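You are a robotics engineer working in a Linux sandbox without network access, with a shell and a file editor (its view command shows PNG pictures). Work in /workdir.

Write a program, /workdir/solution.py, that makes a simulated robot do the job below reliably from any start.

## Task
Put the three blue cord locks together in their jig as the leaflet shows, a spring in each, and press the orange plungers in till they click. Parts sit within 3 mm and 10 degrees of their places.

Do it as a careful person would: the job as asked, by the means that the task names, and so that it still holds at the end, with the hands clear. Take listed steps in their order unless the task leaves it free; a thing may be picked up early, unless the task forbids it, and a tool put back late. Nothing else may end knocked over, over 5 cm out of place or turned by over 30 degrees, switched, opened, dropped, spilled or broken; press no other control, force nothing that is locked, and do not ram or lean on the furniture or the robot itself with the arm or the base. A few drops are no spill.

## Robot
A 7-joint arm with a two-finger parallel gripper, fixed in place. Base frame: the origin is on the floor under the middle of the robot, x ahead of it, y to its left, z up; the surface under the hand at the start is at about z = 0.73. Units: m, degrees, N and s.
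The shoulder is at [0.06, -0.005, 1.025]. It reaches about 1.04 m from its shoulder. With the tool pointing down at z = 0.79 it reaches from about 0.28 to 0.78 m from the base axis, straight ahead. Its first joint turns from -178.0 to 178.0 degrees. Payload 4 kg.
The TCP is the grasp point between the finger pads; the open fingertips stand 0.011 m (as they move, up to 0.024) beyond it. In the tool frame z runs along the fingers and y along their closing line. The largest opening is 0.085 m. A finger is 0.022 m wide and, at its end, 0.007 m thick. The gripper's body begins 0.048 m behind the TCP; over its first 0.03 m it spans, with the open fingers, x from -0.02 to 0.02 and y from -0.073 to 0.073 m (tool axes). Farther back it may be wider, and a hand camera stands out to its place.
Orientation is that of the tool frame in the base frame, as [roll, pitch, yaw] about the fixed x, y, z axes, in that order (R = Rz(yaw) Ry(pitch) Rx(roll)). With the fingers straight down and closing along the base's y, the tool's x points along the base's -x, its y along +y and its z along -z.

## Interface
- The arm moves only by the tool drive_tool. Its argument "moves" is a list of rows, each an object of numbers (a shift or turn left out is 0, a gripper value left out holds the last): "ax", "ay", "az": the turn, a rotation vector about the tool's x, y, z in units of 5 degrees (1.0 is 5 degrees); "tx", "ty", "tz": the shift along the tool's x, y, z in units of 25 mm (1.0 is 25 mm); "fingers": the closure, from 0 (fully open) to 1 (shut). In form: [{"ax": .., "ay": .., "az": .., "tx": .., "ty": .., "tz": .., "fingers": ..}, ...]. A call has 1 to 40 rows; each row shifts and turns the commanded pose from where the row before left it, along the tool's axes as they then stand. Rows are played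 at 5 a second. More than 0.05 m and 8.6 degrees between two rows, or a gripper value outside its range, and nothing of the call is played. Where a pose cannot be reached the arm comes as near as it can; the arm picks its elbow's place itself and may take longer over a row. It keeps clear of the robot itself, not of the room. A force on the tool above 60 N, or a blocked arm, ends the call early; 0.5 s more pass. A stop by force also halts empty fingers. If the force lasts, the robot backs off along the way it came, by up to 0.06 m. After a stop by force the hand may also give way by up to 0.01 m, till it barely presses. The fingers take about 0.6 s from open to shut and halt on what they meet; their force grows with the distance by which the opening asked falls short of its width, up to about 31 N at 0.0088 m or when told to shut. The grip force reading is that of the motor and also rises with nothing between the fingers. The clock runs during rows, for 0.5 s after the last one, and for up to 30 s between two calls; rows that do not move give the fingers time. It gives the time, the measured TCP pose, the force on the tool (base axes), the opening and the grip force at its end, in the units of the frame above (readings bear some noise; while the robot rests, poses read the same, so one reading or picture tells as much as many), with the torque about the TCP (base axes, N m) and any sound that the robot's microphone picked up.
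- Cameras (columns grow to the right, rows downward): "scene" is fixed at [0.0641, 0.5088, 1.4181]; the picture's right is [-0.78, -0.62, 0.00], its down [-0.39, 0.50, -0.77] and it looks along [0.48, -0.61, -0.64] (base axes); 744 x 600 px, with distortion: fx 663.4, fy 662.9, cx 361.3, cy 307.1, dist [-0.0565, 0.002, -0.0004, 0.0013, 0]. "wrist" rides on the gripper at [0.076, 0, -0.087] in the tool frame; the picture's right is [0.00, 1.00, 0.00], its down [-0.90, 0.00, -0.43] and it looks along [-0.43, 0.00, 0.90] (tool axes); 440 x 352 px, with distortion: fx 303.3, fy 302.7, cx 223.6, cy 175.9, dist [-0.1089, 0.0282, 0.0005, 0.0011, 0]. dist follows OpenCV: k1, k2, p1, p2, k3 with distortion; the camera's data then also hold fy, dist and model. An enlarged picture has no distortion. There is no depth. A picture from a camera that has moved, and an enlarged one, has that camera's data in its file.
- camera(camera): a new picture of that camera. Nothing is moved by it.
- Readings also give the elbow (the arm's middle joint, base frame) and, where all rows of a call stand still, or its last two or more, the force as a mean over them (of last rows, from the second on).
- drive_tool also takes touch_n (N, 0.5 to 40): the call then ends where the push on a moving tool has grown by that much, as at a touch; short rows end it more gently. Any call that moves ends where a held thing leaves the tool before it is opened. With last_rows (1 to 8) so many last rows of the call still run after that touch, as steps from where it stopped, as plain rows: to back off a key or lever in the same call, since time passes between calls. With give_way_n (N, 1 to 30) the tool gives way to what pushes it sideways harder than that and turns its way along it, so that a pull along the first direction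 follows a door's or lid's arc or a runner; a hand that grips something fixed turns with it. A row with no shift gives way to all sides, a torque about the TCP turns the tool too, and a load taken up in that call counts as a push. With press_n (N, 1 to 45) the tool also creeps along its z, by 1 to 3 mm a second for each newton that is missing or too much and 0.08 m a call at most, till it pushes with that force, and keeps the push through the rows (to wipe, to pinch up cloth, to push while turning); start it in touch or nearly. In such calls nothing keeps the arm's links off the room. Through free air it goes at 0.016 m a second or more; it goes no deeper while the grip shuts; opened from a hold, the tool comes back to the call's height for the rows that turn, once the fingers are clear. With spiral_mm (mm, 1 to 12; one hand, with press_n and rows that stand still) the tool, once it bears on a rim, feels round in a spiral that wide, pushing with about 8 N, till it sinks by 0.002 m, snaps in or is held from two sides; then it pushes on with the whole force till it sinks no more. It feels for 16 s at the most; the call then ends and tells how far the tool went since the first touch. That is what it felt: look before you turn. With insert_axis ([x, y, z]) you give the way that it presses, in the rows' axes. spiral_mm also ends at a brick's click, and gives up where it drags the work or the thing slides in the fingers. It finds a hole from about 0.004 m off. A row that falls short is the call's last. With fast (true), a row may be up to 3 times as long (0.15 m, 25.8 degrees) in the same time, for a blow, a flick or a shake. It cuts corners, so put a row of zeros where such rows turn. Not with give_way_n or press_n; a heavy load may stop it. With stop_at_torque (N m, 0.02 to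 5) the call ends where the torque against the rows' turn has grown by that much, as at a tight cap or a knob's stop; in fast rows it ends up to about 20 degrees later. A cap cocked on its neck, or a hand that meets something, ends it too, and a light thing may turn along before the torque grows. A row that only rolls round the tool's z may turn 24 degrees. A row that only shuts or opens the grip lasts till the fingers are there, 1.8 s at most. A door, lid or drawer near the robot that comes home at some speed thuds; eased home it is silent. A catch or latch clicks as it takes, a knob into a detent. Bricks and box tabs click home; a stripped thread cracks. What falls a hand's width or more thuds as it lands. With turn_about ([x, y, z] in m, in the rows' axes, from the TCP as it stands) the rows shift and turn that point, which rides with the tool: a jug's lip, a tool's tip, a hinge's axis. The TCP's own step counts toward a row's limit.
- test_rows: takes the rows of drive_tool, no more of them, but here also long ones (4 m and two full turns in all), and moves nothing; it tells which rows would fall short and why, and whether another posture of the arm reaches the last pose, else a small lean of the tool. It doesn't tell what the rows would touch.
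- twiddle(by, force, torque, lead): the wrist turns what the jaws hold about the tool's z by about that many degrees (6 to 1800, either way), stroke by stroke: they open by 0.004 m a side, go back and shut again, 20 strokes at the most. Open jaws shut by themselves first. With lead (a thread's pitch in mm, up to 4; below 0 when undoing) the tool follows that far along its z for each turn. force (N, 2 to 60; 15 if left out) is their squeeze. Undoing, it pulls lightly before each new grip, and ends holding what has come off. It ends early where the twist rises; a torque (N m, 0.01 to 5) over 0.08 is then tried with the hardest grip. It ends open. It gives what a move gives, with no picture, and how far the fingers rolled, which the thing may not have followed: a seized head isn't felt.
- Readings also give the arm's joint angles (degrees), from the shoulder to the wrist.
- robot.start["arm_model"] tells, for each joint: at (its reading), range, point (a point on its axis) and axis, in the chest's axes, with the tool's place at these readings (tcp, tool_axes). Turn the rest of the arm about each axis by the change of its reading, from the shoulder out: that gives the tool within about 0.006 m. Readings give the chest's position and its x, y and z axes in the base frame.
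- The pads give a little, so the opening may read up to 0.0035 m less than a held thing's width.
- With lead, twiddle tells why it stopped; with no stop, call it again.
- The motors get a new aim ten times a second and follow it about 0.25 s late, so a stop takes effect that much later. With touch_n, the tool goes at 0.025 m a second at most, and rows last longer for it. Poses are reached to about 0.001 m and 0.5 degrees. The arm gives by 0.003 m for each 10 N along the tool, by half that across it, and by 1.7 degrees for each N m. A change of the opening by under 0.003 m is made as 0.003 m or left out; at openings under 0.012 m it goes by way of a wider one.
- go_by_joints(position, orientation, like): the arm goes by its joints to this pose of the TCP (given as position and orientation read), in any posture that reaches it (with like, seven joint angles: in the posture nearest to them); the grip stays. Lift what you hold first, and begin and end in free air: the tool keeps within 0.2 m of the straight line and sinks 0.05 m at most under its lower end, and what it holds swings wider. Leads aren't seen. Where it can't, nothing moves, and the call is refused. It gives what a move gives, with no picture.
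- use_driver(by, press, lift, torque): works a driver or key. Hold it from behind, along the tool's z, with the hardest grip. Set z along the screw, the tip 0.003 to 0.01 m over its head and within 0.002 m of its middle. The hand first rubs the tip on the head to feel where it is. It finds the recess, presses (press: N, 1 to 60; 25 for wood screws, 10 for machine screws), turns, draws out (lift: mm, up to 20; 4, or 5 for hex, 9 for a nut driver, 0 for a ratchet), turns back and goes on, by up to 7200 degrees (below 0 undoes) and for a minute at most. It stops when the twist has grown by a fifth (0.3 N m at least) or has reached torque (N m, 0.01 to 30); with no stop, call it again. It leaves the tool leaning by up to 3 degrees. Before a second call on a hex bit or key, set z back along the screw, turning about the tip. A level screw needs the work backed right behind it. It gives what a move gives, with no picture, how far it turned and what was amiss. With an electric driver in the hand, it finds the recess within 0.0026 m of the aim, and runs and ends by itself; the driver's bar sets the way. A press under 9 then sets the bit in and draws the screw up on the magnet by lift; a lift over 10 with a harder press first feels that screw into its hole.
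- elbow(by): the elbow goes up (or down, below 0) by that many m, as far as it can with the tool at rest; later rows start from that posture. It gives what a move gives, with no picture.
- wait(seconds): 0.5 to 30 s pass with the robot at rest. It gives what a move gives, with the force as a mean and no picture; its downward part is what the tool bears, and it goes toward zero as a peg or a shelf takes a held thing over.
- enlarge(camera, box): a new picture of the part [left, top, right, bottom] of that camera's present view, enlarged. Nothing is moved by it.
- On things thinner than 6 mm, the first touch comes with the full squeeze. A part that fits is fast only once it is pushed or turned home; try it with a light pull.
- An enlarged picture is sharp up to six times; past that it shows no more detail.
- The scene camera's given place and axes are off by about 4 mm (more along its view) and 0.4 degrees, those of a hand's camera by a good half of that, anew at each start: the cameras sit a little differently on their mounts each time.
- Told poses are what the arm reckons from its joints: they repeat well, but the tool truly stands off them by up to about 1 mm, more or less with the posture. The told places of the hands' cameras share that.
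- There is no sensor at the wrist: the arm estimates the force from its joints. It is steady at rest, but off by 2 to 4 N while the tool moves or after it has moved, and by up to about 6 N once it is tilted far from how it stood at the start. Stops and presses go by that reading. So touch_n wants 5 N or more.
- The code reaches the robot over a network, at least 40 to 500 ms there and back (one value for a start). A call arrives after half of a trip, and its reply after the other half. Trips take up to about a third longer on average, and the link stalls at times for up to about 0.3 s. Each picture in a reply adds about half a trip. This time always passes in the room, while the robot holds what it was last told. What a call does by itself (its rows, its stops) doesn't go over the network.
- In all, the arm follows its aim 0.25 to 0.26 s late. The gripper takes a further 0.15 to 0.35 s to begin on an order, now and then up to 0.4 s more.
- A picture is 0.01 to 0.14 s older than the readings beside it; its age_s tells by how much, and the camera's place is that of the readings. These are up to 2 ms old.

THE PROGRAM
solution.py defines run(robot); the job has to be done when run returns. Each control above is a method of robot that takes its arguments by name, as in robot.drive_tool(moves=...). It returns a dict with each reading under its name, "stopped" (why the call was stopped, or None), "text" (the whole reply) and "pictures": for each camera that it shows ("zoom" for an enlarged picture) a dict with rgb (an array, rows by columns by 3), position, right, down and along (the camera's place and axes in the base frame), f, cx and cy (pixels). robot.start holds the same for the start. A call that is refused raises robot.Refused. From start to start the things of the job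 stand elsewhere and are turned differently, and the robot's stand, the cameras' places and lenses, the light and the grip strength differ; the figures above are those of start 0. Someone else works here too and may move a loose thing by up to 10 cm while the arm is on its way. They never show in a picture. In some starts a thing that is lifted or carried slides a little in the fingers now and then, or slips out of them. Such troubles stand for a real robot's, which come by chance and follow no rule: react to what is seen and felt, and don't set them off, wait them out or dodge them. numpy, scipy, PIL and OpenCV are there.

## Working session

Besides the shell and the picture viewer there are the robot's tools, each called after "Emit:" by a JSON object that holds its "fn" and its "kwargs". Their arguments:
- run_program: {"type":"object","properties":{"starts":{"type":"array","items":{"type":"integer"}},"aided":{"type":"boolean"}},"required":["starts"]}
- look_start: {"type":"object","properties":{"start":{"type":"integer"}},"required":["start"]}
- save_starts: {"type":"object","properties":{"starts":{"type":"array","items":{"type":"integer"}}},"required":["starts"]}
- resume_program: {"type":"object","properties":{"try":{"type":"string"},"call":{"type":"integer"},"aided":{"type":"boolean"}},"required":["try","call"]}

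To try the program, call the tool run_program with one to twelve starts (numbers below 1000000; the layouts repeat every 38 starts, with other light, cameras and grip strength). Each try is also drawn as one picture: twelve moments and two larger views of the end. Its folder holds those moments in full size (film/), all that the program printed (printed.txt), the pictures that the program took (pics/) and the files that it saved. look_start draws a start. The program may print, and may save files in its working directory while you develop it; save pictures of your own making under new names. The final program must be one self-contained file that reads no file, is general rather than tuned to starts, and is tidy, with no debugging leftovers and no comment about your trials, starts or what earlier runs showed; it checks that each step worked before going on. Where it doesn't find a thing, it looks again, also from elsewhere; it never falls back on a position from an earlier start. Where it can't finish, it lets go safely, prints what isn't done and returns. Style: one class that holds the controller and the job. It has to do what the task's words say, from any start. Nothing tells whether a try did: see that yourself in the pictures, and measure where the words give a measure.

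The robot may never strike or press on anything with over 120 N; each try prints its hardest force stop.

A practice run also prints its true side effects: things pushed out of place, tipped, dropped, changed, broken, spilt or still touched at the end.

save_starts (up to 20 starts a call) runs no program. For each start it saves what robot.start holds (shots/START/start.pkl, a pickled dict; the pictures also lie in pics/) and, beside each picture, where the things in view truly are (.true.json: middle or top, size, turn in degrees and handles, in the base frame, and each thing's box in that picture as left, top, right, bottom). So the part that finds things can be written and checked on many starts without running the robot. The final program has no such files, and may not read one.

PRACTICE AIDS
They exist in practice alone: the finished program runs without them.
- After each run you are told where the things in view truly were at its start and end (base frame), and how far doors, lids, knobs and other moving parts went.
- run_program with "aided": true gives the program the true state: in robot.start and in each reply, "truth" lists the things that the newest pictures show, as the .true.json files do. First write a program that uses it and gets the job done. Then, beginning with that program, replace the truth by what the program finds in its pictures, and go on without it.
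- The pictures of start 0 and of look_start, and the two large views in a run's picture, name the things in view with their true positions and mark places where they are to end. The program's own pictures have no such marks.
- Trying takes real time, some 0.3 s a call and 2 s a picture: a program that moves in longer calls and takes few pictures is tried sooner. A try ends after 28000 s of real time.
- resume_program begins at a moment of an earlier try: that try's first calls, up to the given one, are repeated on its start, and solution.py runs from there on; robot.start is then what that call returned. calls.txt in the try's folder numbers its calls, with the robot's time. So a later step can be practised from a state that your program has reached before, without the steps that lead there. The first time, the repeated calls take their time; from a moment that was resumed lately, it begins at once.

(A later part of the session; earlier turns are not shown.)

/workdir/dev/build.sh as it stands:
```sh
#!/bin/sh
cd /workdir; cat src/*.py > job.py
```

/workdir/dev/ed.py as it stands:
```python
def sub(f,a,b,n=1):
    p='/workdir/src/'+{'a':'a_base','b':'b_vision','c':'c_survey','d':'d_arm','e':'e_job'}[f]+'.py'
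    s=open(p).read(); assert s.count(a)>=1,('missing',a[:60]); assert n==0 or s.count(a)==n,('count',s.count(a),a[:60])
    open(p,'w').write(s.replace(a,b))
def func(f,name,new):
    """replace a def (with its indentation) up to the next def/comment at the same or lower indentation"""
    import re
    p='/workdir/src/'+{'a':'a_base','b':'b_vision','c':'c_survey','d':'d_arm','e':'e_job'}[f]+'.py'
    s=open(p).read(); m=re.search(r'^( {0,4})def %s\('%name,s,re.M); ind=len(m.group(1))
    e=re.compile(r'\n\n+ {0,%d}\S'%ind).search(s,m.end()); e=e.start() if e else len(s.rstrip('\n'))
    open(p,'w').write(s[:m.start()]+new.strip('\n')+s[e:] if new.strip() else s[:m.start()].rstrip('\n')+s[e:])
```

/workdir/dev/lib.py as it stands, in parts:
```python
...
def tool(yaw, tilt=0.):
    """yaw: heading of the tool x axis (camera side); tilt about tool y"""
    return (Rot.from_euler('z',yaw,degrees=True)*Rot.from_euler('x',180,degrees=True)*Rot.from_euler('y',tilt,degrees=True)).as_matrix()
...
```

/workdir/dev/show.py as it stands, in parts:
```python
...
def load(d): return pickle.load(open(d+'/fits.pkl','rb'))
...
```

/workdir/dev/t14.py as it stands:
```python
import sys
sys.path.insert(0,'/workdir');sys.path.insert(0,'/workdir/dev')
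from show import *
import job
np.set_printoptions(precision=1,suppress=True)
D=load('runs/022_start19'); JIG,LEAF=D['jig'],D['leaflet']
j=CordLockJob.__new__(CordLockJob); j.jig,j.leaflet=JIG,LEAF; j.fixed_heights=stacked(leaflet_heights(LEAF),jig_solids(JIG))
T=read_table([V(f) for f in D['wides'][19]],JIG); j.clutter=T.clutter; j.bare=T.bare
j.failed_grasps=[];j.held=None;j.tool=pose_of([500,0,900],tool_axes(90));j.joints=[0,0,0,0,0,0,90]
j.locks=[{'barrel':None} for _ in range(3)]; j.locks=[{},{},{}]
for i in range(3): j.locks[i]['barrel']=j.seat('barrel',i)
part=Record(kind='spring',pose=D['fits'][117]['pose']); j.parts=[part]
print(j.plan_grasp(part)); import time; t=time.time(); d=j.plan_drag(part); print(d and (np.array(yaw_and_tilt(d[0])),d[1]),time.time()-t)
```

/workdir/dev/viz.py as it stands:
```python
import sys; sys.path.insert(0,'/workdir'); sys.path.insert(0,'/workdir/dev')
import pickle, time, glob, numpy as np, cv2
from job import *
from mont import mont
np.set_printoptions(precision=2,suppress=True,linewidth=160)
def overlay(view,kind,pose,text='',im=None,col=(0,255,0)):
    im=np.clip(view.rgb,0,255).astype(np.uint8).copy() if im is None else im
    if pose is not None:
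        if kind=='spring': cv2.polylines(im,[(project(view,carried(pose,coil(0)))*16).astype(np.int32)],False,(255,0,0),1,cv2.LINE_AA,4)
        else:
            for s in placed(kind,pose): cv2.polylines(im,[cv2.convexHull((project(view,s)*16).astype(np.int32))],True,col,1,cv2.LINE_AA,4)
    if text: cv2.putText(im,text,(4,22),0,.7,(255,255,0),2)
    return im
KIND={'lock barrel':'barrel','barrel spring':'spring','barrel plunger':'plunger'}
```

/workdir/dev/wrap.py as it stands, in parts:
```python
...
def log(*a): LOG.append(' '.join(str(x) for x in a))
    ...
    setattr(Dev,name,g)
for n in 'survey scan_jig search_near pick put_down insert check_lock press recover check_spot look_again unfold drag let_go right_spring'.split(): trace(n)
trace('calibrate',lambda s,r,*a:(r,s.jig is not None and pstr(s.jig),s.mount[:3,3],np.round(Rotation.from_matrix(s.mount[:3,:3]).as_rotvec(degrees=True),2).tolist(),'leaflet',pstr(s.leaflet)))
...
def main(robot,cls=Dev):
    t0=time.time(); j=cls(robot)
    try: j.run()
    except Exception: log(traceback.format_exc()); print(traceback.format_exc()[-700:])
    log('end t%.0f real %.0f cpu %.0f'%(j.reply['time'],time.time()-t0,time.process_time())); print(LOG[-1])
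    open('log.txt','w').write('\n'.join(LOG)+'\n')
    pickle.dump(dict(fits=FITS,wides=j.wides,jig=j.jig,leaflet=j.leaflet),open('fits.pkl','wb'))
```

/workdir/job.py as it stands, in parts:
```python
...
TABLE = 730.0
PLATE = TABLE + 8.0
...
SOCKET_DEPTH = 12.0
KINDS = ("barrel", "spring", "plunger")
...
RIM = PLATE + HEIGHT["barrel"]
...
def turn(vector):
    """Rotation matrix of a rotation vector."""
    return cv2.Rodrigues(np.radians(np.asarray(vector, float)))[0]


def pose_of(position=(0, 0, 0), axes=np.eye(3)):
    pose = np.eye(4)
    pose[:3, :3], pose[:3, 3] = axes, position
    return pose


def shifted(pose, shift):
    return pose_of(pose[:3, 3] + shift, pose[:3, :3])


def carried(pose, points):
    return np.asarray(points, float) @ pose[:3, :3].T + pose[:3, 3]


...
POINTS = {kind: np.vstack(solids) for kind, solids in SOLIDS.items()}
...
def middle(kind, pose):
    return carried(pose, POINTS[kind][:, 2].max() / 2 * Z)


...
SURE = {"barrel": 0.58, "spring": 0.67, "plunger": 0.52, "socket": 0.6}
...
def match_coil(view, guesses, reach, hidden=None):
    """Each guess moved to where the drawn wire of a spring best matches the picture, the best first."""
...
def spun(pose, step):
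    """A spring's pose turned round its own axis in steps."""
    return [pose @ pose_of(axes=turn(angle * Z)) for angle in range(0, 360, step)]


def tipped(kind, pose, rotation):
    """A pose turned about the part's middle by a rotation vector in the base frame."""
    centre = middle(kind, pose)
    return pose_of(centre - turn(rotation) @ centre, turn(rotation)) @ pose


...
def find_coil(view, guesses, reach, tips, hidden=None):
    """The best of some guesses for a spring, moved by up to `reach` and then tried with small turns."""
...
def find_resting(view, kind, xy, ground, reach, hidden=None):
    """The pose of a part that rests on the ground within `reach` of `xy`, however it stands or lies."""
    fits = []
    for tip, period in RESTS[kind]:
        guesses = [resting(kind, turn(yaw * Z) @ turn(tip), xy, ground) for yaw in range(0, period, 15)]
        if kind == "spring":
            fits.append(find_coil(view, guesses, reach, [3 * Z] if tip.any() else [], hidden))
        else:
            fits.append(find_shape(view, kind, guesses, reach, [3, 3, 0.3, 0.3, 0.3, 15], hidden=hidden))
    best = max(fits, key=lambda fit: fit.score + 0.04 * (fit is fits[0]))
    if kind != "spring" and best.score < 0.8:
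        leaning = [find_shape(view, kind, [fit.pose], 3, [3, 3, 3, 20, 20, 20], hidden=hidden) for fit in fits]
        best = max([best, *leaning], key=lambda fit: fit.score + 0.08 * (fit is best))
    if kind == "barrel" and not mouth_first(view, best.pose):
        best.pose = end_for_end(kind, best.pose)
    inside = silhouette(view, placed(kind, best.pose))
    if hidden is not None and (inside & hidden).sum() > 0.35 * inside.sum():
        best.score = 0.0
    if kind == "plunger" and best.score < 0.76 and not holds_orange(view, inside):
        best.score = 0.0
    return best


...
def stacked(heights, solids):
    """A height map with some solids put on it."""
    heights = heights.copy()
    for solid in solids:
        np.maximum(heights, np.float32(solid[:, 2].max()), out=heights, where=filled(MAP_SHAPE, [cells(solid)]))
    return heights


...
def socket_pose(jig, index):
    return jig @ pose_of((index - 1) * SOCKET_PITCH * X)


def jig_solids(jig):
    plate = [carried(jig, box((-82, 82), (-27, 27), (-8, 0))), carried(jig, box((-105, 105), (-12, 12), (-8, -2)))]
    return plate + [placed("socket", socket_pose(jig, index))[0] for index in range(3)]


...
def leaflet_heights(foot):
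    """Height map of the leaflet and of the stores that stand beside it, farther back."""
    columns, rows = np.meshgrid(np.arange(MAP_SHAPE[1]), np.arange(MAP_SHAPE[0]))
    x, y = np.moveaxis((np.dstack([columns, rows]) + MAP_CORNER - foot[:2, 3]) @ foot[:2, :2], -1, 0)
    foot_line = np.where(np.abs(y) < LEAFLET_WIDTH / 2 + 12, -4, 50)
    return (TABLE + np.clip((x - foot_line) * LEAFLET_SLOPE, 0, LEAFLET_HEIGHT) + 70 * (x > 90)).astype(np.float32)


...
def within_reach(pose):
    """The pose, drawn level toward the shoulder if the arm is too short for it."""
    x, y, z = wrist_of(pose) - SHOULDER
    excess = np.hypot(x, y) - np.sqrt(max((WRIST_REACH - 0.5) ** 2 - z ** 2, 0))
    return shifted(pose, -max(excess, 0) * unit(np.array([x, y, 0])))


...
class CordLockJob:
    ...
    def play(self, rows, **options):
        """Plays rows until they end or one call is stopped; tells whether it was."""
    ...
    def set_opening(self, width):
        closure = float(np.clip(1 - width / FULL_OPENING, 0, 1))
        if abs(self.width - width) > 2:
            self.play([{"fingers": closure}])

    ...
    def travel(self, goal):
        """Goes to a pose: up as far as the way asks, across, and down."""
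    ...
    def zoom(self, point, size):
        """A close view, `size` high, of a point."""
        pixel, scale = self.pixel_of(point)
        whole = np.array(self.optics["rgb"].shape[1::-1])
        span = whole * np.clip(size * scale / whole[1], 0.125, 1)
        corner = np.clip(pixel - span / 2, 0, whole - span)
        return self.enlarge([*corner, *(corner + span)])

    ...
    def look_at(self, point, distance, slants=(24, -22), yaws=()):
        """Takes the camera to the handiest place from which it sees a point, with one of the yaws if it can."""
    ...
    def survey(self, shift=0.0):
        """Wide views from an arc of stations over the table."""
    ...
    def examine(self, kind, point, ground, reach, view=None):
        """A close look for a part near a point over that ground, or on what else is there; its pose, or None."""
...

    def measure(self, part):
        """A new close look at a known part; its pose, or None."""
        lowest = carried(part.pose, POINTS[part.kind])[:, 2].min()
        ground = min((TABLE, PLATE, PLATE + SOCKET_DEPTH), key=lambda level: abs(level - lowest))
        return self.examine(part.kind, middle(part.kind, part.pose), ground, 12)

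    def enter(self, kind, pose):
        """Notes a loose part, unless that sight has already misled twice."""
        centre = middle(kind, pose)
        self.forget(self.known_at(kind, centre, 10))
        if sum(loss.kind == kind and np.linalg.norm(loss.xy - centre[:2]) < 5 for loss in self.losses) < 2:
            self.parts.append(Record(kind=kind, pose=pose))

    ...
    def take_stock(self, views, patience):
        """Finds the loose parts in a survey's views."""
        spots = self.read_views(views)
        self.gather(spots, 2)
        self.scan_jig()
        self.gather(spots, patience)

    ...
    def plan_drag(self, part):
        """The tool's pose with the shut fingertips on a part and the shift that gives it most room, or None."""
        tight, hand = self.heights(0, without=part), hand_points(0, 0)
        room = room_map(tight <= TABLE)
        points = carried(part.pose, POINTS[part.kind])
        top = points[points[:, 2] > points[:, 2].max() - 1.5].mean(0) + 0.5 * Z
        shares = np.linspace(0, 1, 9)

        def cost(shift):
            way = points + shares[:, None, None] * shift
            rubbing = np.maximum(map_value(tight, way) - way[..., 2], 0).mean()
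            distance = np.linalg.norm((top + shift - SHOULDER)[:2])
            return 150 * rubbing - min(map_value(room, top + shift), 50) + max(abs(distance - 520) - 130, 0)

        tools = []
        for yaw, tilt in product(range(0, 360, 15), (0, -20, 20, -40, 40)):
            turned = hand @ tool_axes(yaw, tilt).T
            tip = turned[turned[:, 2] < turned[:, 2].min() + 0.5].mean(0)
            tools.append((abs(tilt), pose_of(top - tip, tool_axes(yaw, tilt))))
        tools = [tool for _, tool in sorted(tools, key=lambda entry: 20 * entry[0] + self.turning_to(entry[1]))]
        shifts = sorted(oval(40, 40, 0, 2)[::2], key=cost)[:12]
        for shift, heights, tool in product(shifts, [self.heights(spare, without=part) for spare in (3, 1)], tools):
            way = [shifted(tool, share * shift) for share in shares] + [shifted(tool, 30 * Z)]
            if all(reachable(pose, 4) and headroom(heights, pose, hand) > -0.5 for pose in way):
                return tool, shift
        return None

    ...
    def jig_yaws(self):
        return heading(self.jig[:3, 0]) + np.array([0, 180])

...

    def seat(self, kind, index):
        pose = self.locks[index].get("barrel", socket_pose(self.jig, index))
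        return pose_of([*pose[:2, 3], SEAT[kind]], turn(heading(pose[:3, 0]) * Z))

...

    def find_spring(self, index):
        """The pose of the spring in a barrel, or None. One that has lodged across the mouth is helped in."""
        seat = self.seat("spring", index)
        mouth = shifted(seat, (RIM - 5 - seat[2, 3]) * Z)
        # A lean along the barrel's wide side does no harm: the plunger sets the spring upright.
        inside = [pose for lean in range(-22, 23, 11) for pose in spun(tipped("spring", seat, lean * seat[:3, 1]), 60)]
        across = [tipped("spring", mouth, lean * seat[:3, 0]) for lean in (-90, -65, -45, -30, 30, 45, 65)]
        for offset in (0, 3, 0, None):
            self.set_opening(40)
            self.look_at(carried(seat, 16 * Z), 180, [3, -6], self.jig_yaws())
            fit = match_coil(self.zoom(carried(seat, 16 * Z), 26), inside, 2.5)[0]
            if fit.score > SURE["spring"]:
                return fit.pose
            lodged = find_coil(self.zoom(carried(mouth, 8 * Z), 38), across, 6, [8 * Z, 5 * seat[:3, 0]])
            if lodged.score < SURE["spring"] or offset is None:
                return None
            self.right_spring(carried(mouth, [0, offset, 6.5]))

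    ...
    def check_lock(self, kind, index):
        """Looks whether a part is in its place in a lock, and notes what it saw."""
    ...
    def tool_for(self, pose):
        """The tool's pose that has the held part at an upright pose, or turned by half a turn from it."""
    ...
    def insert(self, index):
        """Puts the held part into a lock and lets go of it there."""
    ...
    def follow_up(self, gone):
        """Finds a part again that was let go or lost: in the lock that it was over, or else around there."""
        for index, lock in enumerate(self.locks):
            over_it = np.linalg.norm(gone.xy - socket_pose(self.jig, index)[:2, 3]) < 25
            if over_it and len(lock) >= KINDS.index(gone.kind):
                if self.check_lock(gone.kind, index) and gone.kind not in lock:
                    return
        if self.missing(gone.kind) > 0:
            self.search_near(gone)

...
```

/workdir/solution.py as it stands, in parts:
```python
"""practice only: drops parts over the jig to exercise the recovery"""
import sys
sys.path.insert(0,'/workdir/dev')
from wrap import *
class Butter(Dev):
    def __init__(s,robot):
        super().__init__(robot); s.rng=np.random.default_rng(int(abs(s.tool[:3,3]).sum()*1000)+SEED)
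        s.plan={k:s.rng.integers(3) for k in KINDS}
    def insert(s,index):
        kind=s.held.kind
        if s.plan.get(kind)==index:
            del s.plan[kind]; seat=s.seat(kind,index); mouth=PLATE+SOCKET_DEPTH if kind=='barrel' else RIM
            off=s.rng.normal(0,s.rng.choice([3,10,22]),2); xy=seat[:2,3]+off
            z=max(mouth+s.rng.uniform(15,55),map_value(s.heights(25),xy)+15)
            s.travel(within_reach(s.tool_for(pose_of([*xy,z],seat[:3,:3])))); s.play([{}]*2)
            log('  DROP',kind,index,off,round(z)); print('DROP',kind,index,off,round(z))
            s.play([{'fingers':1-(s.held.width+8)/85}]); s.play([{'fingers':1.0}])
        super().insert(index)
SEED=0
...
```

```bash
cd /workdir && cp -r src /tmp/src_022 && python3 - <<'E'
import sys; sys.path.insert(0,'dev')
from ed import *
sub('e','''        top = points[points[:, 2] > points[:, 2].max() - 1.5].mean(0) + 0.5 * Z
''','''        highest = points[points[:, 2] > points[:, 2].max() - 1]
        top = max(0.6 * highest + 0.4 * highest.mean(0), key=partial(map_value, room)) + 0.5 * Z
''')
func('e','measure','''    def measure(self, part):
        """A new close look at a known part; its pose, or None."""
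        lowest = carried(part.pose, POINTS[part.kind])[:, 2].min()
        if part.kind == "spring" and lowest > RIM - 15:
            return self.find_lodged(self.nearest_lock(part.pose[:2, 3]))
        ground = min((TABLE, PLATE, PLATE + SOCKET_DEPTH), key=lambda level: abs(level - lowest))
        return self.examine(part.kind, middle(part.kind, part.pose), ground, 12)
''')
func('e','find_spring','''    def find_spring(self, index):
        """The pose of the spring in a barrel, or None."""
        seat = self.seat("spring", index)
        # A lean along the barrel's wide side does no harm: the plunger sets the spring upright.
        poses = [pose for lean in range(-22, 23, 11) for pose in spun(tipped("spring", seat, lean * seat[:3, 1]), 60)]
        fit = match_coil(self.zoom(carried(seat, 16 * Z), 26), poses, 2.5)[0]
        return fit.pose if fit.score > SURE["spring"] else None
''')
func('e','right_spring','''    def find_lodged(self, index):
        """The pose of a spring that has lodged across a barrel's mouth, or None."""
        seat = self.seat("spring", index)
        mouth = shifted(seat, (RIM - 5 - seat[2, 3]) * Z)
        poses = [tipped("spring", mouth, lean * seat[:3, 0]) for lean in (-65, -45, -30, 30, 45, 65)]
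        poses.append(tipped("spring", shifted(mouth, 2.5 * Z), 90 * seat[:3, 0]))
        fit = find_coil(self.zoom(carried(mouth, 8 * Z), 38), poses, 6, [8 * Z, 5 * seat[:3, 0]])
        return fit.pose if fit.score > SURE["spring"] else None
''')
sub('e','''        if kind == "spring":
            pose = self.find_spring(index)
        else:
''','''        if kind == "spring":
            self.set_opening(40)
            self.look_at(carried(self.seat(kind, index), 16 * Z), 180, [3, -6], self.jig_yaws())
            pose = self.find_spring(index)
            if pose is None and (lodged := self.find_lodged(index)) is not None:
                self.enter(kind, lodged)
        else:
''')
sub('e','''    def seat(self, kind, index):
''','''    def nearest_lock(self, xy):
        return min(range(3), key=lambda index: np.linalg.norm(xy - socket_pose(self.jig, index)[:2, 3]))

    def seat(self, kind, index):
''')
sub('e','''        for index, lock in enumerate(self.locks):
            over_it = np.linalg.norm(gone.xy - socket_pose(self.jig, index)[:2, 3]) < 25
            if over_it and len(lock) >= KINDS.index(gone.kind):
                if self.check_lock(gone.kind, index) and gone.kind not in lock:
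                    return
''','''        index = self.nearest_lock(gone.xy)
        lock, over_it = self.locks[index], np.linalg.norm(gone.xy - socket_pose(self.jig, index)[:2, 3]) < 27
        if over_it and len(lock) >= KINDS.index(gone.kind):
            if self.check_lock(gone.kind, index) and gone.kind not in lock:
                return
''')
E
sed -i 's/ let_go right_spring/ let_go/' dev/wrap.py; dev/build.sh; python3 dev/t14.py; cat dev/exp_lean.py; grep -n "" runs/022_start19/calls.txt | awk -F'[: ]+' '$0~/5[01][0-9]\.[0-9]/' | tail -12 | cut -c1-150; grep calibrate runs/022_start19/log.txt | tail -1
```

```text
None
(array([ 30., -40.]), array([ 28.3, -28.3,   0. ])) 0.04947948455810547
import sys
sys.path.insert(0,'/workdir/dev')
from wrap import *
import pickle
class Exp(Dev):
    def setup(s):
        D=pickle.load(open('/workdir/runs/014_start2/fits.pkl','rb'))
        s.jig,s.leaflet=D['jig'],D['leaflet']; s.fixed_heights=leaflet_heights(s.leaflet)
        s.mount=pose_of([1.6,-.8,3.7],turn([.33,.02,.07]))
        for i,n in enumerate((31,39,47)): s.locks[i]['barrel']=D['fits'][n]['pose']
        for n in (19,21,22,23): f=D['fits'][n]; s.parts.append(Record(kind=f['kind'],pose=f['pose']))
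    def truth(s,tag):
        r=s.robot.camera(camera='wrist')
        for t in r.get('truth',[]):
            if 'spring' in str(t.get('name')) or 'plunger' in str(t.get('name')): print(tag,{k:v for k,v in t.items() if k!='box'})
    def run(s):
        s.setup(); s.check_lock('spring',1); s.truth('before')
        p=s.known_at('plunger',np.array([547.7,53.2])); s.pick(p,s.plan_grasp(p))
        s.release=lambda room:None
        s.insert(1); print('inserted',s.held_pose()[:3,3],s.force)
        s.rise(45); held=s.held
        # look past the held plunger
        s.straight(shifted(s.tool,-45*s.tool[:3,0])); s.zoom(carried(s.seat('spring',1),16*Z),40); s.truth('after seat')
        s.insert(1); f0=s.force[2]
        for i in range(4):
            s.play([{'tz':1.5/25}]); print('push',s.held_pose()[:3,3],s.force,s.snaps)
            if s.force[2]>11: break
        s.rise(45); s.straight(shifted(s.tool,-45*s.tool[:3,0])); s.zoom(carried(s.seat('spring',1),16*Z),40); s.truth('after push')
def run(robot):
    print(list(robot.start['pictures']))
    robot.start['pictures']['wrist']=robot.camera(camera='wrist')['pictures']['wrist']
    main(robot,Exp)
345:345 501.1 s drive_tool
346:346 501.2 s enlarge
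347:347 503.8 s drive_tool
348:348 503.9 s enlarge
349:349 512.6 s drive_tool
350:350 512.7 s enlarge
351:351 513.4 s enlarge
352:352 513.9 s enlarge
353:353 514.5 s enlarge
354:354 515.0 s enlarge
355:355 517.2 s drive_tool
356:356 517.3 s enlarge
   calibrate (True, '[557.5  80.1 738. ] ax[0.0, 0.0, 1.0] h90', array([ 2.6,  1.1, -2.6]), [-0.17, 0.15, 0.03], 'leaflet', '[690.7 145.4 730. ] ax[0.0, 0.0, 1.0] h-3')
```

```bash
cd /workdir && cat > dev/exp_drag.py <<'E'
import sys
sys.path.insert(0,'/workdir/dev')
from wrap import *
import pickle
class Exp(Dev):
    def begin(s):
        D=pickle.load(open('/workdir/runs/022_start19/fits.pkl','rb'))
        s.jig,s.leaflet=D['jig'],D['leaflet']; s.fixed_heights=stacked(leaflet_heights(s.leaflet),jig_solids(s.jig))
        s.mount=pose_of([2.6,1.1,-2.6],turn([-.17,.15,.03]))
        for i in range(3):
            s.locks[i]['barrel']=s.seat('barrel',i)
            if i<2: s.locks[i]['spring']=s.seat('spring',i)
        s.take_stock(s.survey(),4)
    def next_action(s):
        return None if 'spring' in s.locks[2] else super().next_action()
def run(robot):
    robot.start['pictures']['wrist']=robot.camera(camera='wrist')['pictures']['wrist']
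    main(robot,Exp)
E
cp dev/exp_drag.py solution.py
```

```text
(no output)
```

Emit:
{"fn": "resume_program", "kwargs": {"try": "022_start19", "call": 356}}

```text
start 19: the program ran to its end; ended at 762 s after 150 calls; force stops 0; side effects: none; picture: runs/023_start19/film.png
truly, at the start (base frame, m): lock barrel middle [0.624, 0.306, 0.748], turned 69.0 degrees; barrel spring middle [0.356, 0.118, 0.738], turned 150.0 degrees; lock barrel middle [0.369, 0.286, 0.748], turned 14.0 degrees; barrel spring middle [0.652, -0.024, 0.738], turned 41.0 degrees; lock barrel middle [0.376, -0.075, 0.748], turned 169.0 degrees; barrel spring middle [0.5, -0.05, 0.738], turned 62.0 degrees; barrel plunger middle [0.516, 0.198, 0.746], turned -156.0 degrees; barrel plunger middle [0.643, 0.088, 0.746], turned -165.0 degrees; barrel plunger middle [0.578, 0.227, 0.746], turned 6.0 degrees; peg block middle [0.428, 0.08, 0.739], turned -90.0 degrees
truly, at the end (base frame, m): lock barrel middle [0.558, 0.026, 0.756], turned 90.0 degrees; barrel spring middle [0.558, 0.135, 0.749], turned -72.0 degrees; lock barrel middle [0.558, 0.135, 0.756], turned -92.0 degrees; lock barrel middle [0.558, 0.079, 0.756], turned 90.0 degrees; barrel spring middle [0.559, 0.079, 0.749], turned 66.0 degrees; barrel plunger middle [0.51, 0.213, 0.739], turned -166.0 degrees; barrel plunger middle [0.643, 0.088, 0.746], turned -165.0 degrees; barrel plunger middle [0.578, 0.227, 0.746], turned 6.0 degrees; peg block middle [0.428, 0.08, 0.739], turned -90.0 degrees; barrel lock leaflet middle [0.783, 0.142, 0.863], turned -93.0 degrees; red buckle socket middle [0.533, 0.498, 0.736], turned -82.0 degrees
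Not done: lock 1 lacks its plunger.
Not done: lock 2 lacks its plunger.
Not done: lock 3 lacks its plunger.
end t762 real 192 cpu 30
```

```bash
cd /workdir && grep -A45 drag runs/023_start19/log.txt | grep -v -e '#[0-9]* measure_grip' | cut -c1-150
```

```text
t560 drag spring[458.3  38.7 736. ]
      t577 [470.9  36.1 766.9] F [-3.9  1.9  4.2] w0.0 stopped in row 8: the force on the tool changed by as much as was asked; the commanded pose now
t582 search_near spring[486.6  67. ]
    wide1 [('p', 510, 211, 0.86), ('p', 578, 227, 0.85), ('s', 308, 66, 0.63), ('s', 217, 75, 0.66), ('s', 454, 42, 0.37), ('s', 447, 16, 0.3), ('s', 
t590 check_spot spring[308.  66.]
    #5 check_spot spring 0.37 [298.8  50.8 736. ] ax[0.26, 0.97, 0.0] h-15
t593 check_spot spring[217.  75.]
    #6 check_spot spring 0.37 [200.5  55.3 736. ] ax[0.26, 0.97, 0.0] h3
t596 check_spot spring[454.  42.]
    #7 check_spot spring 0.85 [453.6  47.  736. ] ax[0.78, -0.63, 0.0] h51
t600 scan_jig
   plan_grasp None
t600 drag spring[459.9  41.9 736. ]
      t612 [464.8  40.8 765.6] F [0.2 2.  0.8] w0.0 stopped in row 8: the force on the tool changed by as much as was asked; the commanded pose now li
t617 search_near spring[482.1   8.7]
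    wide2 [('p', 510, 209, 0.87), ('p', 578, 227, 0.87), ('s', 308, 40, 0.63), ('s', 454, 37, 0.43), ('s', 216, 56, 0.67), ('s', 447, 16, 0.3), ('s', 
t622 check_spot spring[308.  40.]
    #8 check_spot spring 0.34 [293.4  25.1 736. ] ax[1.0, -0.0, 0.0] h-90
t626 check_spot spring[454.  37.]
    #9 check_spot spring 0.81 [452.8  36.9 736. ] ax[0.89, -0.45, 0.0] h63
    #10 check_spot spring 0.76 [461.   37.1 756. ] ax[0.89, -0.45, 0.0] h63
t629 scan_jig
   plan_grasp spring [470.6  27.8 732.5] yaw/tilt [-27.   5.] w 12 gap 4 direct False rest 90 cost 17.5
t629 pick spring[459.9  33.3 736. ]
    wide3 [('s', 311, 8, 0.85), ('s', 453, 35, 0.5), ('s', 229, 33, 0.69), ('s', 446, 16, 0.39), ('s', 309, 40, 0.29), ('s', 409, 22, 0.19), ('s', 284
t634 check_spot spring[446.  16.]
    #11 check_spot spring 0.38 [440.1  17.  736. ] ax[0.0, -1.0, 0.0] h-162
t634 check_spot spring[428.  35.]
    #12 check_spot spring 0.63 [444.5  40.5 736. ] ax[0.91, -0.41, 0.0] h66
    #13 check_spot spring 0.62 [446.3  33.9 756. ] ax[0.93, -0.36, 0.0] h69
t634 check_spot spring[428.  81.]
    #14 check_spot spring 0.42 [425.   85.3 730. ] ax[0.0, 0.0, 1.0] h-90
    #15 pick spring 0.87 [453.2  37.1 736. ] ax[0.87, -0.5, 0.0] h60
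    #16 pick spring 0.86 [453.2  37.1 736. ] ax[0.87, -0.5, 0.0] h60
   plan_grasp spring [470.5  27.1 731.2] yaw/tilt [-30.   0.] w 12 gap 4 direct False rest 90 cost 17.5
t655 put_down 90.0
   measure_grip (True, '[-5.  -0.  19.5] ax[-1.0, -0.0, 0.0] h-90', 'w12.0')
    wide4 [('s', 449, 126, 0.51), ('s', 625, 80, 0.16), ('s', 644, 95, 0.17), ('s', 423, 131, 0.2)]
   measure_grip (True, '[-5.   0.2 19.5] ax[-1.0, -0.0, 0.0] h-90', 'w12.0')
   plan_grasp spring [477.8 -57.9 739. ] yaw/tilt [262.5 -45. ] w 12 gap 8 direct False rest -10 cost 8.8
t668 pick spring[477.5 -59.9 736. ]
    wide5 [('p', 504, 198, 0.9), ('p', 580, 231, 0.89), ('s', 284, -65, 0.84), ('s', 446, 16, 0.44), ('s', 470, -59, 0.32), ('s', 410, 14, 0.4), ('s',
    #19 pick spring 0.86 [469.  -67.2 736. ] ax[0.16, 0.99, 0.0] h-9
    #20 pick spring 0.84 [471.5 -51.6 736. ] ax[-0.16, -0.99, 0.0] h-9
   plan_grasp spring [470.5 -57.6 739. ] yaw/tilt [261. -45.] w 12 gap 8 direct False rest -10 cost 8.8
t696 put_down -10.0
   measure_grip (True, '[-1.5  0.3 30.5] ax[0.64, -0.0, -0.77] h66', 'w11.6')
    wide6 [('s', 606, -14, 0.32), ('s', 520, 3, 0.3), ('s', 658, -26, 0.27), ('s', 502, 7, 0.18), ('s', 622, -266, 0.27), ('s', 412, 16, 0.37)]
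   measure_grip (True, '[-2.3  0.3 31.3] ax[0.64, -0.0, -0.77] h-143', 'w11.6')
   plan_grasp spring [ 537.4 -100.6  737.8] yaw/tilt [-15.   0.] w 12 gap 8 direct True rest 0 cost 0.3
t712 pick spring[537.5 -99.9 738.9]
    wide7 [('s', 539, -93, 0.49), ('s', 316, -46, 0.63), ('s', 268, -122, 0.37), ('s', 286, -81, 0.21), ('s', 309, -86, 0.19), ('s', 313, -126, 0.23),
    #23 pick spring 0.91 [537.8 -95.  730. ] ax[0.0, 0.0, 1.0] h30
    #24 pick spring 0.91 [537.7 -95.2 730. ] ax[0.0, 0.0, 1.0] h60
```

```bash
cd /workdir && cat > dev/butter_spring.py <<'E'
"""practice only: drops springs over the barrels to exercise the recovery"""
import sys
sys.path.insert(0,'/workdir/dev')
from wrap import *
class Butter(Dev):
    def __init__(s,robot):
        super().__init__(robot); s.rng=np.random.default_rng(int(abs(s.tool[:3,3]).sum()*1000)+SEED); s.todo={0,1,2}
    def insert(s,index):
        kind=s.held.kind
        if kind=='spring' and index in s.todo:
            s.todo.discard(index); seat=s.seat(kind,index)
            off=s.rng.normal(0,3,2); xy=seat[:2,3]+off
            z=RIM+s.rng.uniform(8,45)
            s.travel(within_reach(s.tool_for(pose_of([*xy,z],seat[:3,:3])))); s.play([{}]*2)
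            log('  DROP',kind,index,off,round(z)); print('DROP',kind,index,off,round(z))
            s.play([{'fingers':1-(s.held.width+8)/85}]); s.play([{'fingers':1.0}])
        super().insert(index)
SEED=1
def run(robot): main(robot,Butter)
E
cp dev/butter_spring.py solution.py
```

```text
(no output)
```

Emit:
{"fn": "run_program", "kwargs": {"starts": [13,24,5,31,36,10,1,27]}}

```text
start 13: the program ran to its end; ended at 654 s after 471 calls; force stops 0; side effects: none; picture: runs/024_start13/film.png
truly, at the start (base frame, m): lock barrel middle [0.462, 0.27, 0.748], turned 137.0 degrees; barrel spring middle [0.413, 0.249, 0.738], turned 36.0 degrees; lock barrel middle [0.685, 0.017, 0.748], turned -54.0 degrees; barrel spring middle [0.642, -0.12, 0.738], turned -164.0 degrees; lock barrel middle [0.413, 0.116, 0.748], turned 97.0 degrees; barrel spring middle [0.45, 0.02, 0.738], turned 34.0 degrees; barrel plunger middle [0.571, -0.009, 0.746], turned -35.0 degrees; barrel plunger middle [0.677, 0.126, 0.746], turned -167.0 degrees; barrel plunger middle [0.57, 0.101, 0.746], turned 30.0 degrees; peg block middle [0.478, 0.13, 0.739], turned -90.0 degrees
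truly, at the end (base frame, m): lock barrel middle [0.608, 0.186, 0.756], turned 91.0 degrees; lock barrel middle [0.608, 0.076, 0.756], turned -90.0 degrees; lock barrel middle [0.608, 0.131, 0.756], turned 89.0 degrees; barrel plunger middle [0.608, 0.186, 0.773], turned -90.0 degrees; barrel plunger middle [0.608, 0.131, 0.773], turned -93.0 degrees; barrel plunger middle [0.608, 0.076, 0.773], turned 88.0 degrees; peg block middle [0.478, 0.13, 0.739], turned -90.0 degrees; barrel lock leaflet middle [0.869, 0.188, 0.863], turned -91.0 degrees; red buckle socket middle [0.583, 0.548, 0.736], turned -82.0 degrees; box of d rings middle [0.918, -0.082, 0.83], turned -87.0 degrees; box of cord ends middle [0.918, -0.082, 0.79], turned -92.0 degrees; box of barrels middle [0.918, -0.082, 0.75], turned -90.0 degrees
Setback: a spring is not where it was
DROP spring 0 [ 2.1 -1.7] 782
Setback: the spring left the fingers
DROP spring 1 [-1.5  4.2] 814
Setback: the spring left the fingers
DROP spring 2 [-0.  -5.6] 787
Setback: the spring left the fingers
All three cord locks are together.
end t654 real 523 cpu 46

start 24: the program ran to its end; ended at 792 s after 510 calls; force stops 0; side effects: none; picture: runs/024_start24/film.png
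truly, at the start (base frame, m): lock barrel middle [0.637, 0.23, 0.748], turned 41.0 degrees; barrel spring middle [0.535, -0.177, 0.738], turned 113.0 degrees; lock barrel middle [0.699, 0.284, 0.748], turned 96.0 degrees; barrel spring middle [0.457, 0.142, 0.738], turned 80.0 degrees; lock barrel middle [0.57, 0.215, 0.748], turned 78.0 degrees; barrel spring middle [0.472, 0.065, 0.738], turned -178.0 degrees; barrel plunger middle [0.635, -0.019, 0.746], turned -12.0 degrees; barrel plunger middle [0.58, 0.121, 0.746], turned -153.0 degrees; barrel plunger middle [0.647, -0.079, 0.746], turned -74.0 degrees; peg block middle [0.528, 0.08, 0.739], turned -90.0 degrees
truly, at the end (base frame, m): lock barrel middle [0.658, 0.025, 0.756], turned 90.0 degrees; lock barrel middle [0.658, 0.136, 0.756], turned 90.0 degrees; lock barrel middle [0.658, 0.08, 0.756], turned 90.0 degrees; barrel plunger middle [0.658, 0.136, 0.773], turned -90.0 degrees; barrel plunger middle [0.658, 0.025, 0.773], turned -89.0 degrees; barrel plunger middle [0.658, 0.08, 0.773], turned -89.0 degrees; peg block middle [0.528, 0.08, 0.739], turned -90.0 degrees; barrel lock leaflet middle [0.875, 0.154, 0.863], turned -80.0 degrees; red buckle socket middle [0.633, 0.498, 0.736], turned -82.0 degrees; box of d rings middle [0.968, -0.132, 0.83], turned -87.0 degrees
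Setback: the barrel left the fingers
Setback: a barrel is not where it was
DROP spring 0 [-1.7 -1.7] 802
Setback: the spring left the fingers
DROP spring 1 [1.  3.2] 817
Setback: the spring left the fingers
DROP spring 2 [-1.1  1.9] 802
Setback: the spring left the fingers
All three cord locks are together.
end t792 real 605 cpu 48

start 5: the program ran to its end; ended at 554 s after 364 calls; force stops 0; side effects: none; picture: runs/024_start5/film.png
truly, at the start (base frame, m): lock barrel middle [0.723, -0.098, 0.748], turned 76.0 degrees; barrel spring middle [0.621, -0.224, 0.738], turned 120.0 degrees; lock barrel middle [0.635, 0.174, 0.748], turned -54.0 degrees; barrel spring middle [0.721, 0.033, 0.738], turned 101.0 degrees; lock barrel middle [0.597, 0.088, 0.748], turned 144.0 degrees; barrel spring middle [0.744, -0.206, 0.738], turned -38.0 degrees; barrel plunger middle [0.456, -0.093, 0.746], turned -18.0 degrees; barrel plunger middle [0.618, -0.083, 0.746], turned -78.0 degrees; barrel plunger middle [0.608, -0.159, 0.746], turned -130.0 degrees
truly, at the end (base frame, m): lock barrel middle [0.658, -0.075, 0.756], turned 91.0 degrees; lock barrel middle [0.658, 0.035, 0.756], turned -90.0 degrees; lock barrel middle [0.658, -0.02, 0.756], turned 90.0 degrees; barrel plunger middle [0.658, 0.035, 0.773], turned -89.0 degrees; barrel plunger middle [0.658, -0.075, 0.773], turned -88.0 degrees; barrel plunger middle [0.658, -0.02, 0.773], turned -90.0 degrees; peg block middle [0.528, -0.02, 0.739], turned -90.0 degrees; barrel lock leaflet middle [0.893, 0.074, 0.863], turned -94.0 degrees; red buckle socket middle [0.633, 0.398, 0.736], turned -82.0 degrees; box of d rings middle [0.968, -0.232, 0.83], turned -87.0 degrees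; box of cord ends middle [0.968, -0.232, 0.79], turned -92.0 degrees; box of barrels middle [0.968, -0.232, 0.75], turned -90.0 degrees
DROP spring 0 [ 0.5 -3.5] 817
Setback: the spring left the fingers
Setback: the spring left the fingers
DROP spring 2 [-0.9 -2.9] 800
Setback: the spring left the fingers
All three cord locks are together.
end t554 real 438 cpu 31

start 31: the program ran to its end; ended at 512 s after 373 calls; force stops 0; side effects: none; picture: runs/024_start31/film.png
truly, at the start (base frame, m): lock barrel middle [0.67, 0.113, 0.748], turned 86.0 degrees; barrel spring middle [0.568, -0.166, 0.738], turned -162.0 degrees; lock barrel middle [0.77, 0.255, 0.748], turned -52.0 degrees; barrel spring middle [0.747, 0.124, 0.738], turned 178.0 degrees; lock barrel middle [0.547, 0.292, 0.748], turned -158.0 degrees; barrel spring middle [0.723, -0.034, 0.738], turned 74.0 degrees; barrel plunger middle [0.693, 0.28, 0.746], turned -26.0 degrees; barrel plunger middle [0.73, 0.182, 0.746], turned 6.0 degrees; barrel plunger middle [0.765, -0.047, 0.746], turned -160.0 degrees; peg block middle [0.578, 0.08, 0.739], turned -90.0 degrees; barrel lock leaflet middle [0.946, 0.141, 0.863], turned -92.0 degrees
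truly, at the end (base frame, m): lock barrel middle [0.708, 0.025, 0.756], turned 90.0 degrees; lock barrel middle [0.708, 0.136, 0.756], turned -90.0 degrees; lock barrel middle [0.708, 0.08, 0.756], turned -89.0 degrees; barrel plunger middle [0.708, 0.136, 0.773], turned -90.0 degrees; barrel plunger middle [0.708, 0.025, 0.773], turned 90.0 degrees; barrel plunger middle [0.708, 0.08, 0.773], turned -88.0 degrees; peg block middle [0.578, 0.08, 0.739], turned -90.0 degrees; barrel lock leaflet middle [0.946, 0.141, 0.863], turned -92.0 degrees; red buckle socket middle [0.683, 0.498, 0.736], turned -82.0 degrees; box of d rings middle [1.018, -0.132, 0.83], turned -87.0 degrees; box of cord ends middle [1.018, -0.132, 0.79], turned -92.0 degrees; box of barrels middle [1.018, -0.132, 0.75], turned -90.0 degrees
DROP spring 0 [ 0.6 -2.6] 812
Setback: the spring left the fingers
DROP spring 1 [-0.7 -1.3] 801
Setback: the spring left the fingers
DROP spring 2 [-3.   8.2] 808
Setback: the spring left the fingers
All three cord locks are together.
end t512 real 395 cpu 28

start 36: the program ran to its end; ended at 1115 s after 770 calls; force stops 0; side effects: none; picture: runs/024_start36/film.png
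truly, at the start (base frame, m): lock barrel middle [0.502, -0.102, 0.748], turned 139.0 degrees; barrel spring middle [0.686, -0.232, 0.738], turned 22.0 degrees; lock barrel middle [0.638, 0.218, 0.748], turned -10.0 degrees; barrel spring middle [0.622, 0.099, 0.738], turned 38.0 degrees; lock barrel middle [0.665, -0.096, 0.748], turned 12.0 degrees; barrel spring middle [0.813, 0.097, 0.738], turned -154.0 degrees; barrel plunger middle [0.618, -0.217, 0.746], turned 76.0 degrees; barrel plunger middle [0.648, -0.363, 0.746], turned 0.0 degrees; barrel plunger middle [0.743, -0.321, 0.746], turned 71.0 degrees; black buckle clip middle [0.561, 0.424, 0.736], turned -102.0 degrees; yellow buckle clip middle [0.656, 0.431, 0.736], turned -80.0 degrees; red buckle socket middle [0.683, 0.348, 0.736], turned -82.0 degrees; yellow cord toggle middle [0.553, 0.535, 0.747], turned -40.0 degrees; green buckle socket middle [0.773, 0.432, 0.736], turned -96.0 degrees
truly, at the end (base frame, m): lock barrel middle [0.708, -0.07, 0.756], turned -90.0 degrees; lock barrel middle [0.708, -0.015, 0.756], turned -90.0 degrees; lock barrel middle [0.708, -0.125, 0.756], turned 90.0 degrees; barrel plunger middle [0.708, -0.125, 0.773], turned 89.0 degrees; barrel plunger middle [0.708, -0.07, 0.773], turned 88.0 degrees; barrel plunger middle [0.708, -0.015, 0.773], turned 91.0 degrees; peg block middle [0.578, -0.07, 0.739], turned -90.0 degrees; barrel lock leaflet middle [0.967, 0.006, 0.863], turned -85.0 degrees; red buckle socket middle [0.683, 0.348, 0.736], turned -82.0 degrees; box of d rings middle [1.018, -0.282, 0.83], turned -87.0 degrees; box of cord ends middle [1.018, -0.282, 0.79], turned -92.0 degrees; box of barrels middle [1.018, -0.282, 0.75], turned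 -90.0 degrees
Setback: the barrel left the fingers
Setback: the barrel left the fingers
DROP spring 0 [-1.9  0.3] 783
Setback: the spring left the fingers
Setback: the spring left the fingers
Setback: the spring left the fingers
DROP spring 2 [2.8 0.7] 784
Setback: the spring left the fingers
All three cord locks are together.
end t1115 real 1148 cpu 111

start 10: the program ran to its end; ended at 964 s after 577 calls; force stops 0; side effects: none; picture: runs/024_start10/film.png
truly, at the start (base frame, m): lock barrel middle [0.791, -0.03, 0.748], turned 23.0 degrees; barrel spring middle [0.487, 0.133, 0.738], turned 114.0 degrees; lock barrel middle [0.543, -0.133, 0.748], turned 137.0 degrees; barrel spring middle [0.662, -0.143, 0.736], turned -5.0 degrees; lock barrel middle [0.446, -0.087, 0.748], turned 8.0 degrees; barrel spring middle [0.627, -0.218, 0.738], turned 174.0 degrees; barrel plunger middle [0.717, -0.254, 0.746], turned 50.0 degrees; barrel plunger middle [0.74, -0.056, 0.746], turned 51.0 degrees; barrel plunger middle [0.449, -0.157, 0.746], turned -95.0 degrees
truly, at the end (base frame, m): lock barrel middle [0.658, -0.021, 0.756], turned 89.0 degrees; lock barrel middle [0.658, 0.035, 0.756], turned 89.0 degrees; lock barrel middle [0.658, -0.075, 0.756], turned 90.0 degrees; barrel plunger middle [0.658, -0.021, 0.773], turned 89.0 degrees; barrel plunger middle [0.658, -0.075, 0.773], turned 90.0 degrees; barrel plunger middle [0.658, 0.035, 0.773], turned -92.0 degrees; peg block middle [0.528, -0.02, 0.739], turned -90.0 degrees; barrel lock leaflet middle [0.927, 0.051, 0.863], turned -90.0 degrees; red buckle socket middle [0.633, 0.398, 0.736], turned -82.0 degrees; box of d rings middle [0.968, -0.232, 0.83],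 turned -87.0 degrees; box of cord ends middle [0.968, -0.232, 0.79], turned -92.0 degrees; box of barrels middle [0.968, -0.232, 0.75], turned -90.0 degrees
Setback: the barrel left the fingers
Setback: the spring left the fingers
DROP spring 1 [-0.3 -0.8] 809
Setback: the spring left the fingers
DROP spring 2 [-2.2 -3.1] 806
Setback: the spring left the fingers
All three cord locks are together.
end t964 real 900 cpu 94

start 1: the program ran to its end; ended at 959 s after 610 calls; force stops 0; side effects: none; picture: runs/024_start1/film.png
truly, at the start (base frame, m): lock barrel middle [0.58, 0.182, 0.748], turned -125.0 degrees; barrel spring middle [0.57, -0.058, 0.738], turned -62.0 degrees; lock barrel middle [0.711, -0.063, 0.748], turned -29.0 degrees; barrel spring middle [0.475, 0.008, 0.738], turned -141.0 degrees; lock barrel middle [0.731, 0.05, 0.748], turned 4.0 degrees; barrel spring middle [0.575, 0.038, 0.738], turned -89.0 degrees; barrel plunger middle [0.548, -0.188, 0.746], turned -98.0 degrees; barrel plunger middle [0.569, -0.006, 0.746], turned -90.0 degrees; barrel plunger middle [0.487, 0.083, 0.746], turned 12.0 degrees; red buckle socket middle [0.633, 0.448, 0.736], turned -82.0 degrees; black buckle clip middle [0.511, 0.524, 0.736], turned -102.0 degrees; yellow buckle clip middle [0.606, 0.531, 0.736], turned -80.0 degrees; peg block middle [0.502, -0.019, 0.739], turned -100.0 degrees; green buckle socket middle [0.723, 0.532, 0.736], turned -96.0 degrees; barrel lock leaflet middle [0.881, 0.095, 0.863], turned -95.0 degrees; yellow cord toggle middle [0.503, 0.635, 0.747], turned -40.0 degrees
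truly, at the end (base frame, m): lock barrel middle [0.658, 0.085, 0.756], turned -90.0 degrees; lock barrel middle [0.658, 0.03, 0.756], turned -91.0 degrees; lock barrel middle [0.658, -0.025, 0.756], turned 90.0 degrees; barrel plunger middle [0.658, 0.085, 0.773], turned -88.0 degrees; barrel plunger middle [0.658, -0.025, 0.773], turned -94.0 degrees; barrel plunger middle [0.658, 0.03, 0.773], turned 90.0 degrees; barrel lock leaflet middle [0.881, 0.095, 0.863], turned -95.0 degrees; peg block middle [0.502, -0.019, 0.739], turned -100.0 degrees; red buckle socket middle [0.633, 0.448, 0.736], turned -82.0 degrees; box of d rings middle [0.968, -0.182, 0.83], turned -87.0 degrees; box of cord ends middle [0.968, -0.182, 0.79], turned -92.0 degrees; box of barrels middle [0.968, -0.182, 0.75], turned -90.0 degrees
DROP spring 0 [ 3.2 -0.8] 791
Setback: the spring left the fingers
DROP spring 1 [-0.4 -2.1] 790
Setback: the spring left the fingers
DROP spring 2 [-1.2  1. ] 801
Setback: the spring left the fingers
All three cord locks are together.
end t959 real 851 cpu 82

start 27: the program ran to its end; ended at 1087 s after 597 calls; force stops 0; side effects: none; picture: runs/024_start27/film.png
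truly, at the start (base frame, m): lock barrel middle [0.457, 0.135, 0.748], turned 102.0 degrees; barrel spring middle [0.639, 0.17, 0.738], turned 177.0 degrees; lock barrel middle [0.592, -0.202, 0.748], turned 29.0 degrees; barrel spring middle [0.561, -0.273, 0.738], turned -114.0 degrees; lock barrel middle [0.526, 0.133, 0.748], turned 125.0 degrees; barrel spring middle [0.683, -0.204, 0.738], turned 2.0 degrees; barrel plunger middle [0.623, 0.062, 0.746], turned -133.0 degrees; barrel plunger middle [0.603, -0.032, 0.746], turned 61.0 degrees; barrel plunger middle [0.599, -0.152, 0.746], turned 82.0 degrees; red buckle socket middle [0.533, 0.398, 0.736], turned -82.0 degrees; black buckle clip middle [0.411, 0.474, 0.736], turned -102.0 degrees; peg block middle [0.428, -0.02, 0.739], turned -90.0 degrees; yellow buckle clip middle [0.506, 0.481, 0.736], turned -80.0 degrees
truly, at the end (base frame, m): lock barrel middle [0.558, 0.035, 0.756], turned 90.0 degrees; lock barrel middle [0.558, -0.02, 0.756], turned 90.0 degrees; lock barrel middle [0.558, -0.076, 0.756], turned 90.0 degrees; barrel plunger middle [0.558, -0.02, 0.773], turned -90.0 degrees; barrel plunger middle [0.558, -0.076, 0.773], turned 91.0 degrees; barrel plunger middle [0.558, 0.035, 0.773], turned 89.0 degrees; peg block middle [0.428, -0.02, 0.739], turned -90.0 degrees; barrel lock leaflet middle [0.801, 0.041, 0.863], turned -91.0 degrees; red buckle socket middle [0.533, 0.398, 0.736], turned -82.0 degrees; box of d rings middle [0.868, -0.232, 0.83], turned -87.0 degrees; box of cord ends middle [0.868, -0.232, 0.79], turned -92.0 degrees; box of barrels middle [0.868, -0.232, 0.75], turned -90.0 degrees
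Setback: a spring is not where it was
DROP spring 0 [-0.9 -4.7] 801
Setback: the spring left the fingers
DROP spring 1 [-4.7 -3. ] 816
Setback: the spring left the fingers
Setback: the spring left the fingers
DROP spring 2 [ 0.6 -2.3] 808
Setback: the spring left the fingers
Setback: the plunger left the fingers
Setback: the plunger left the fingers
All three cord locks are together.
end t1086 real 889 cpu 75
```

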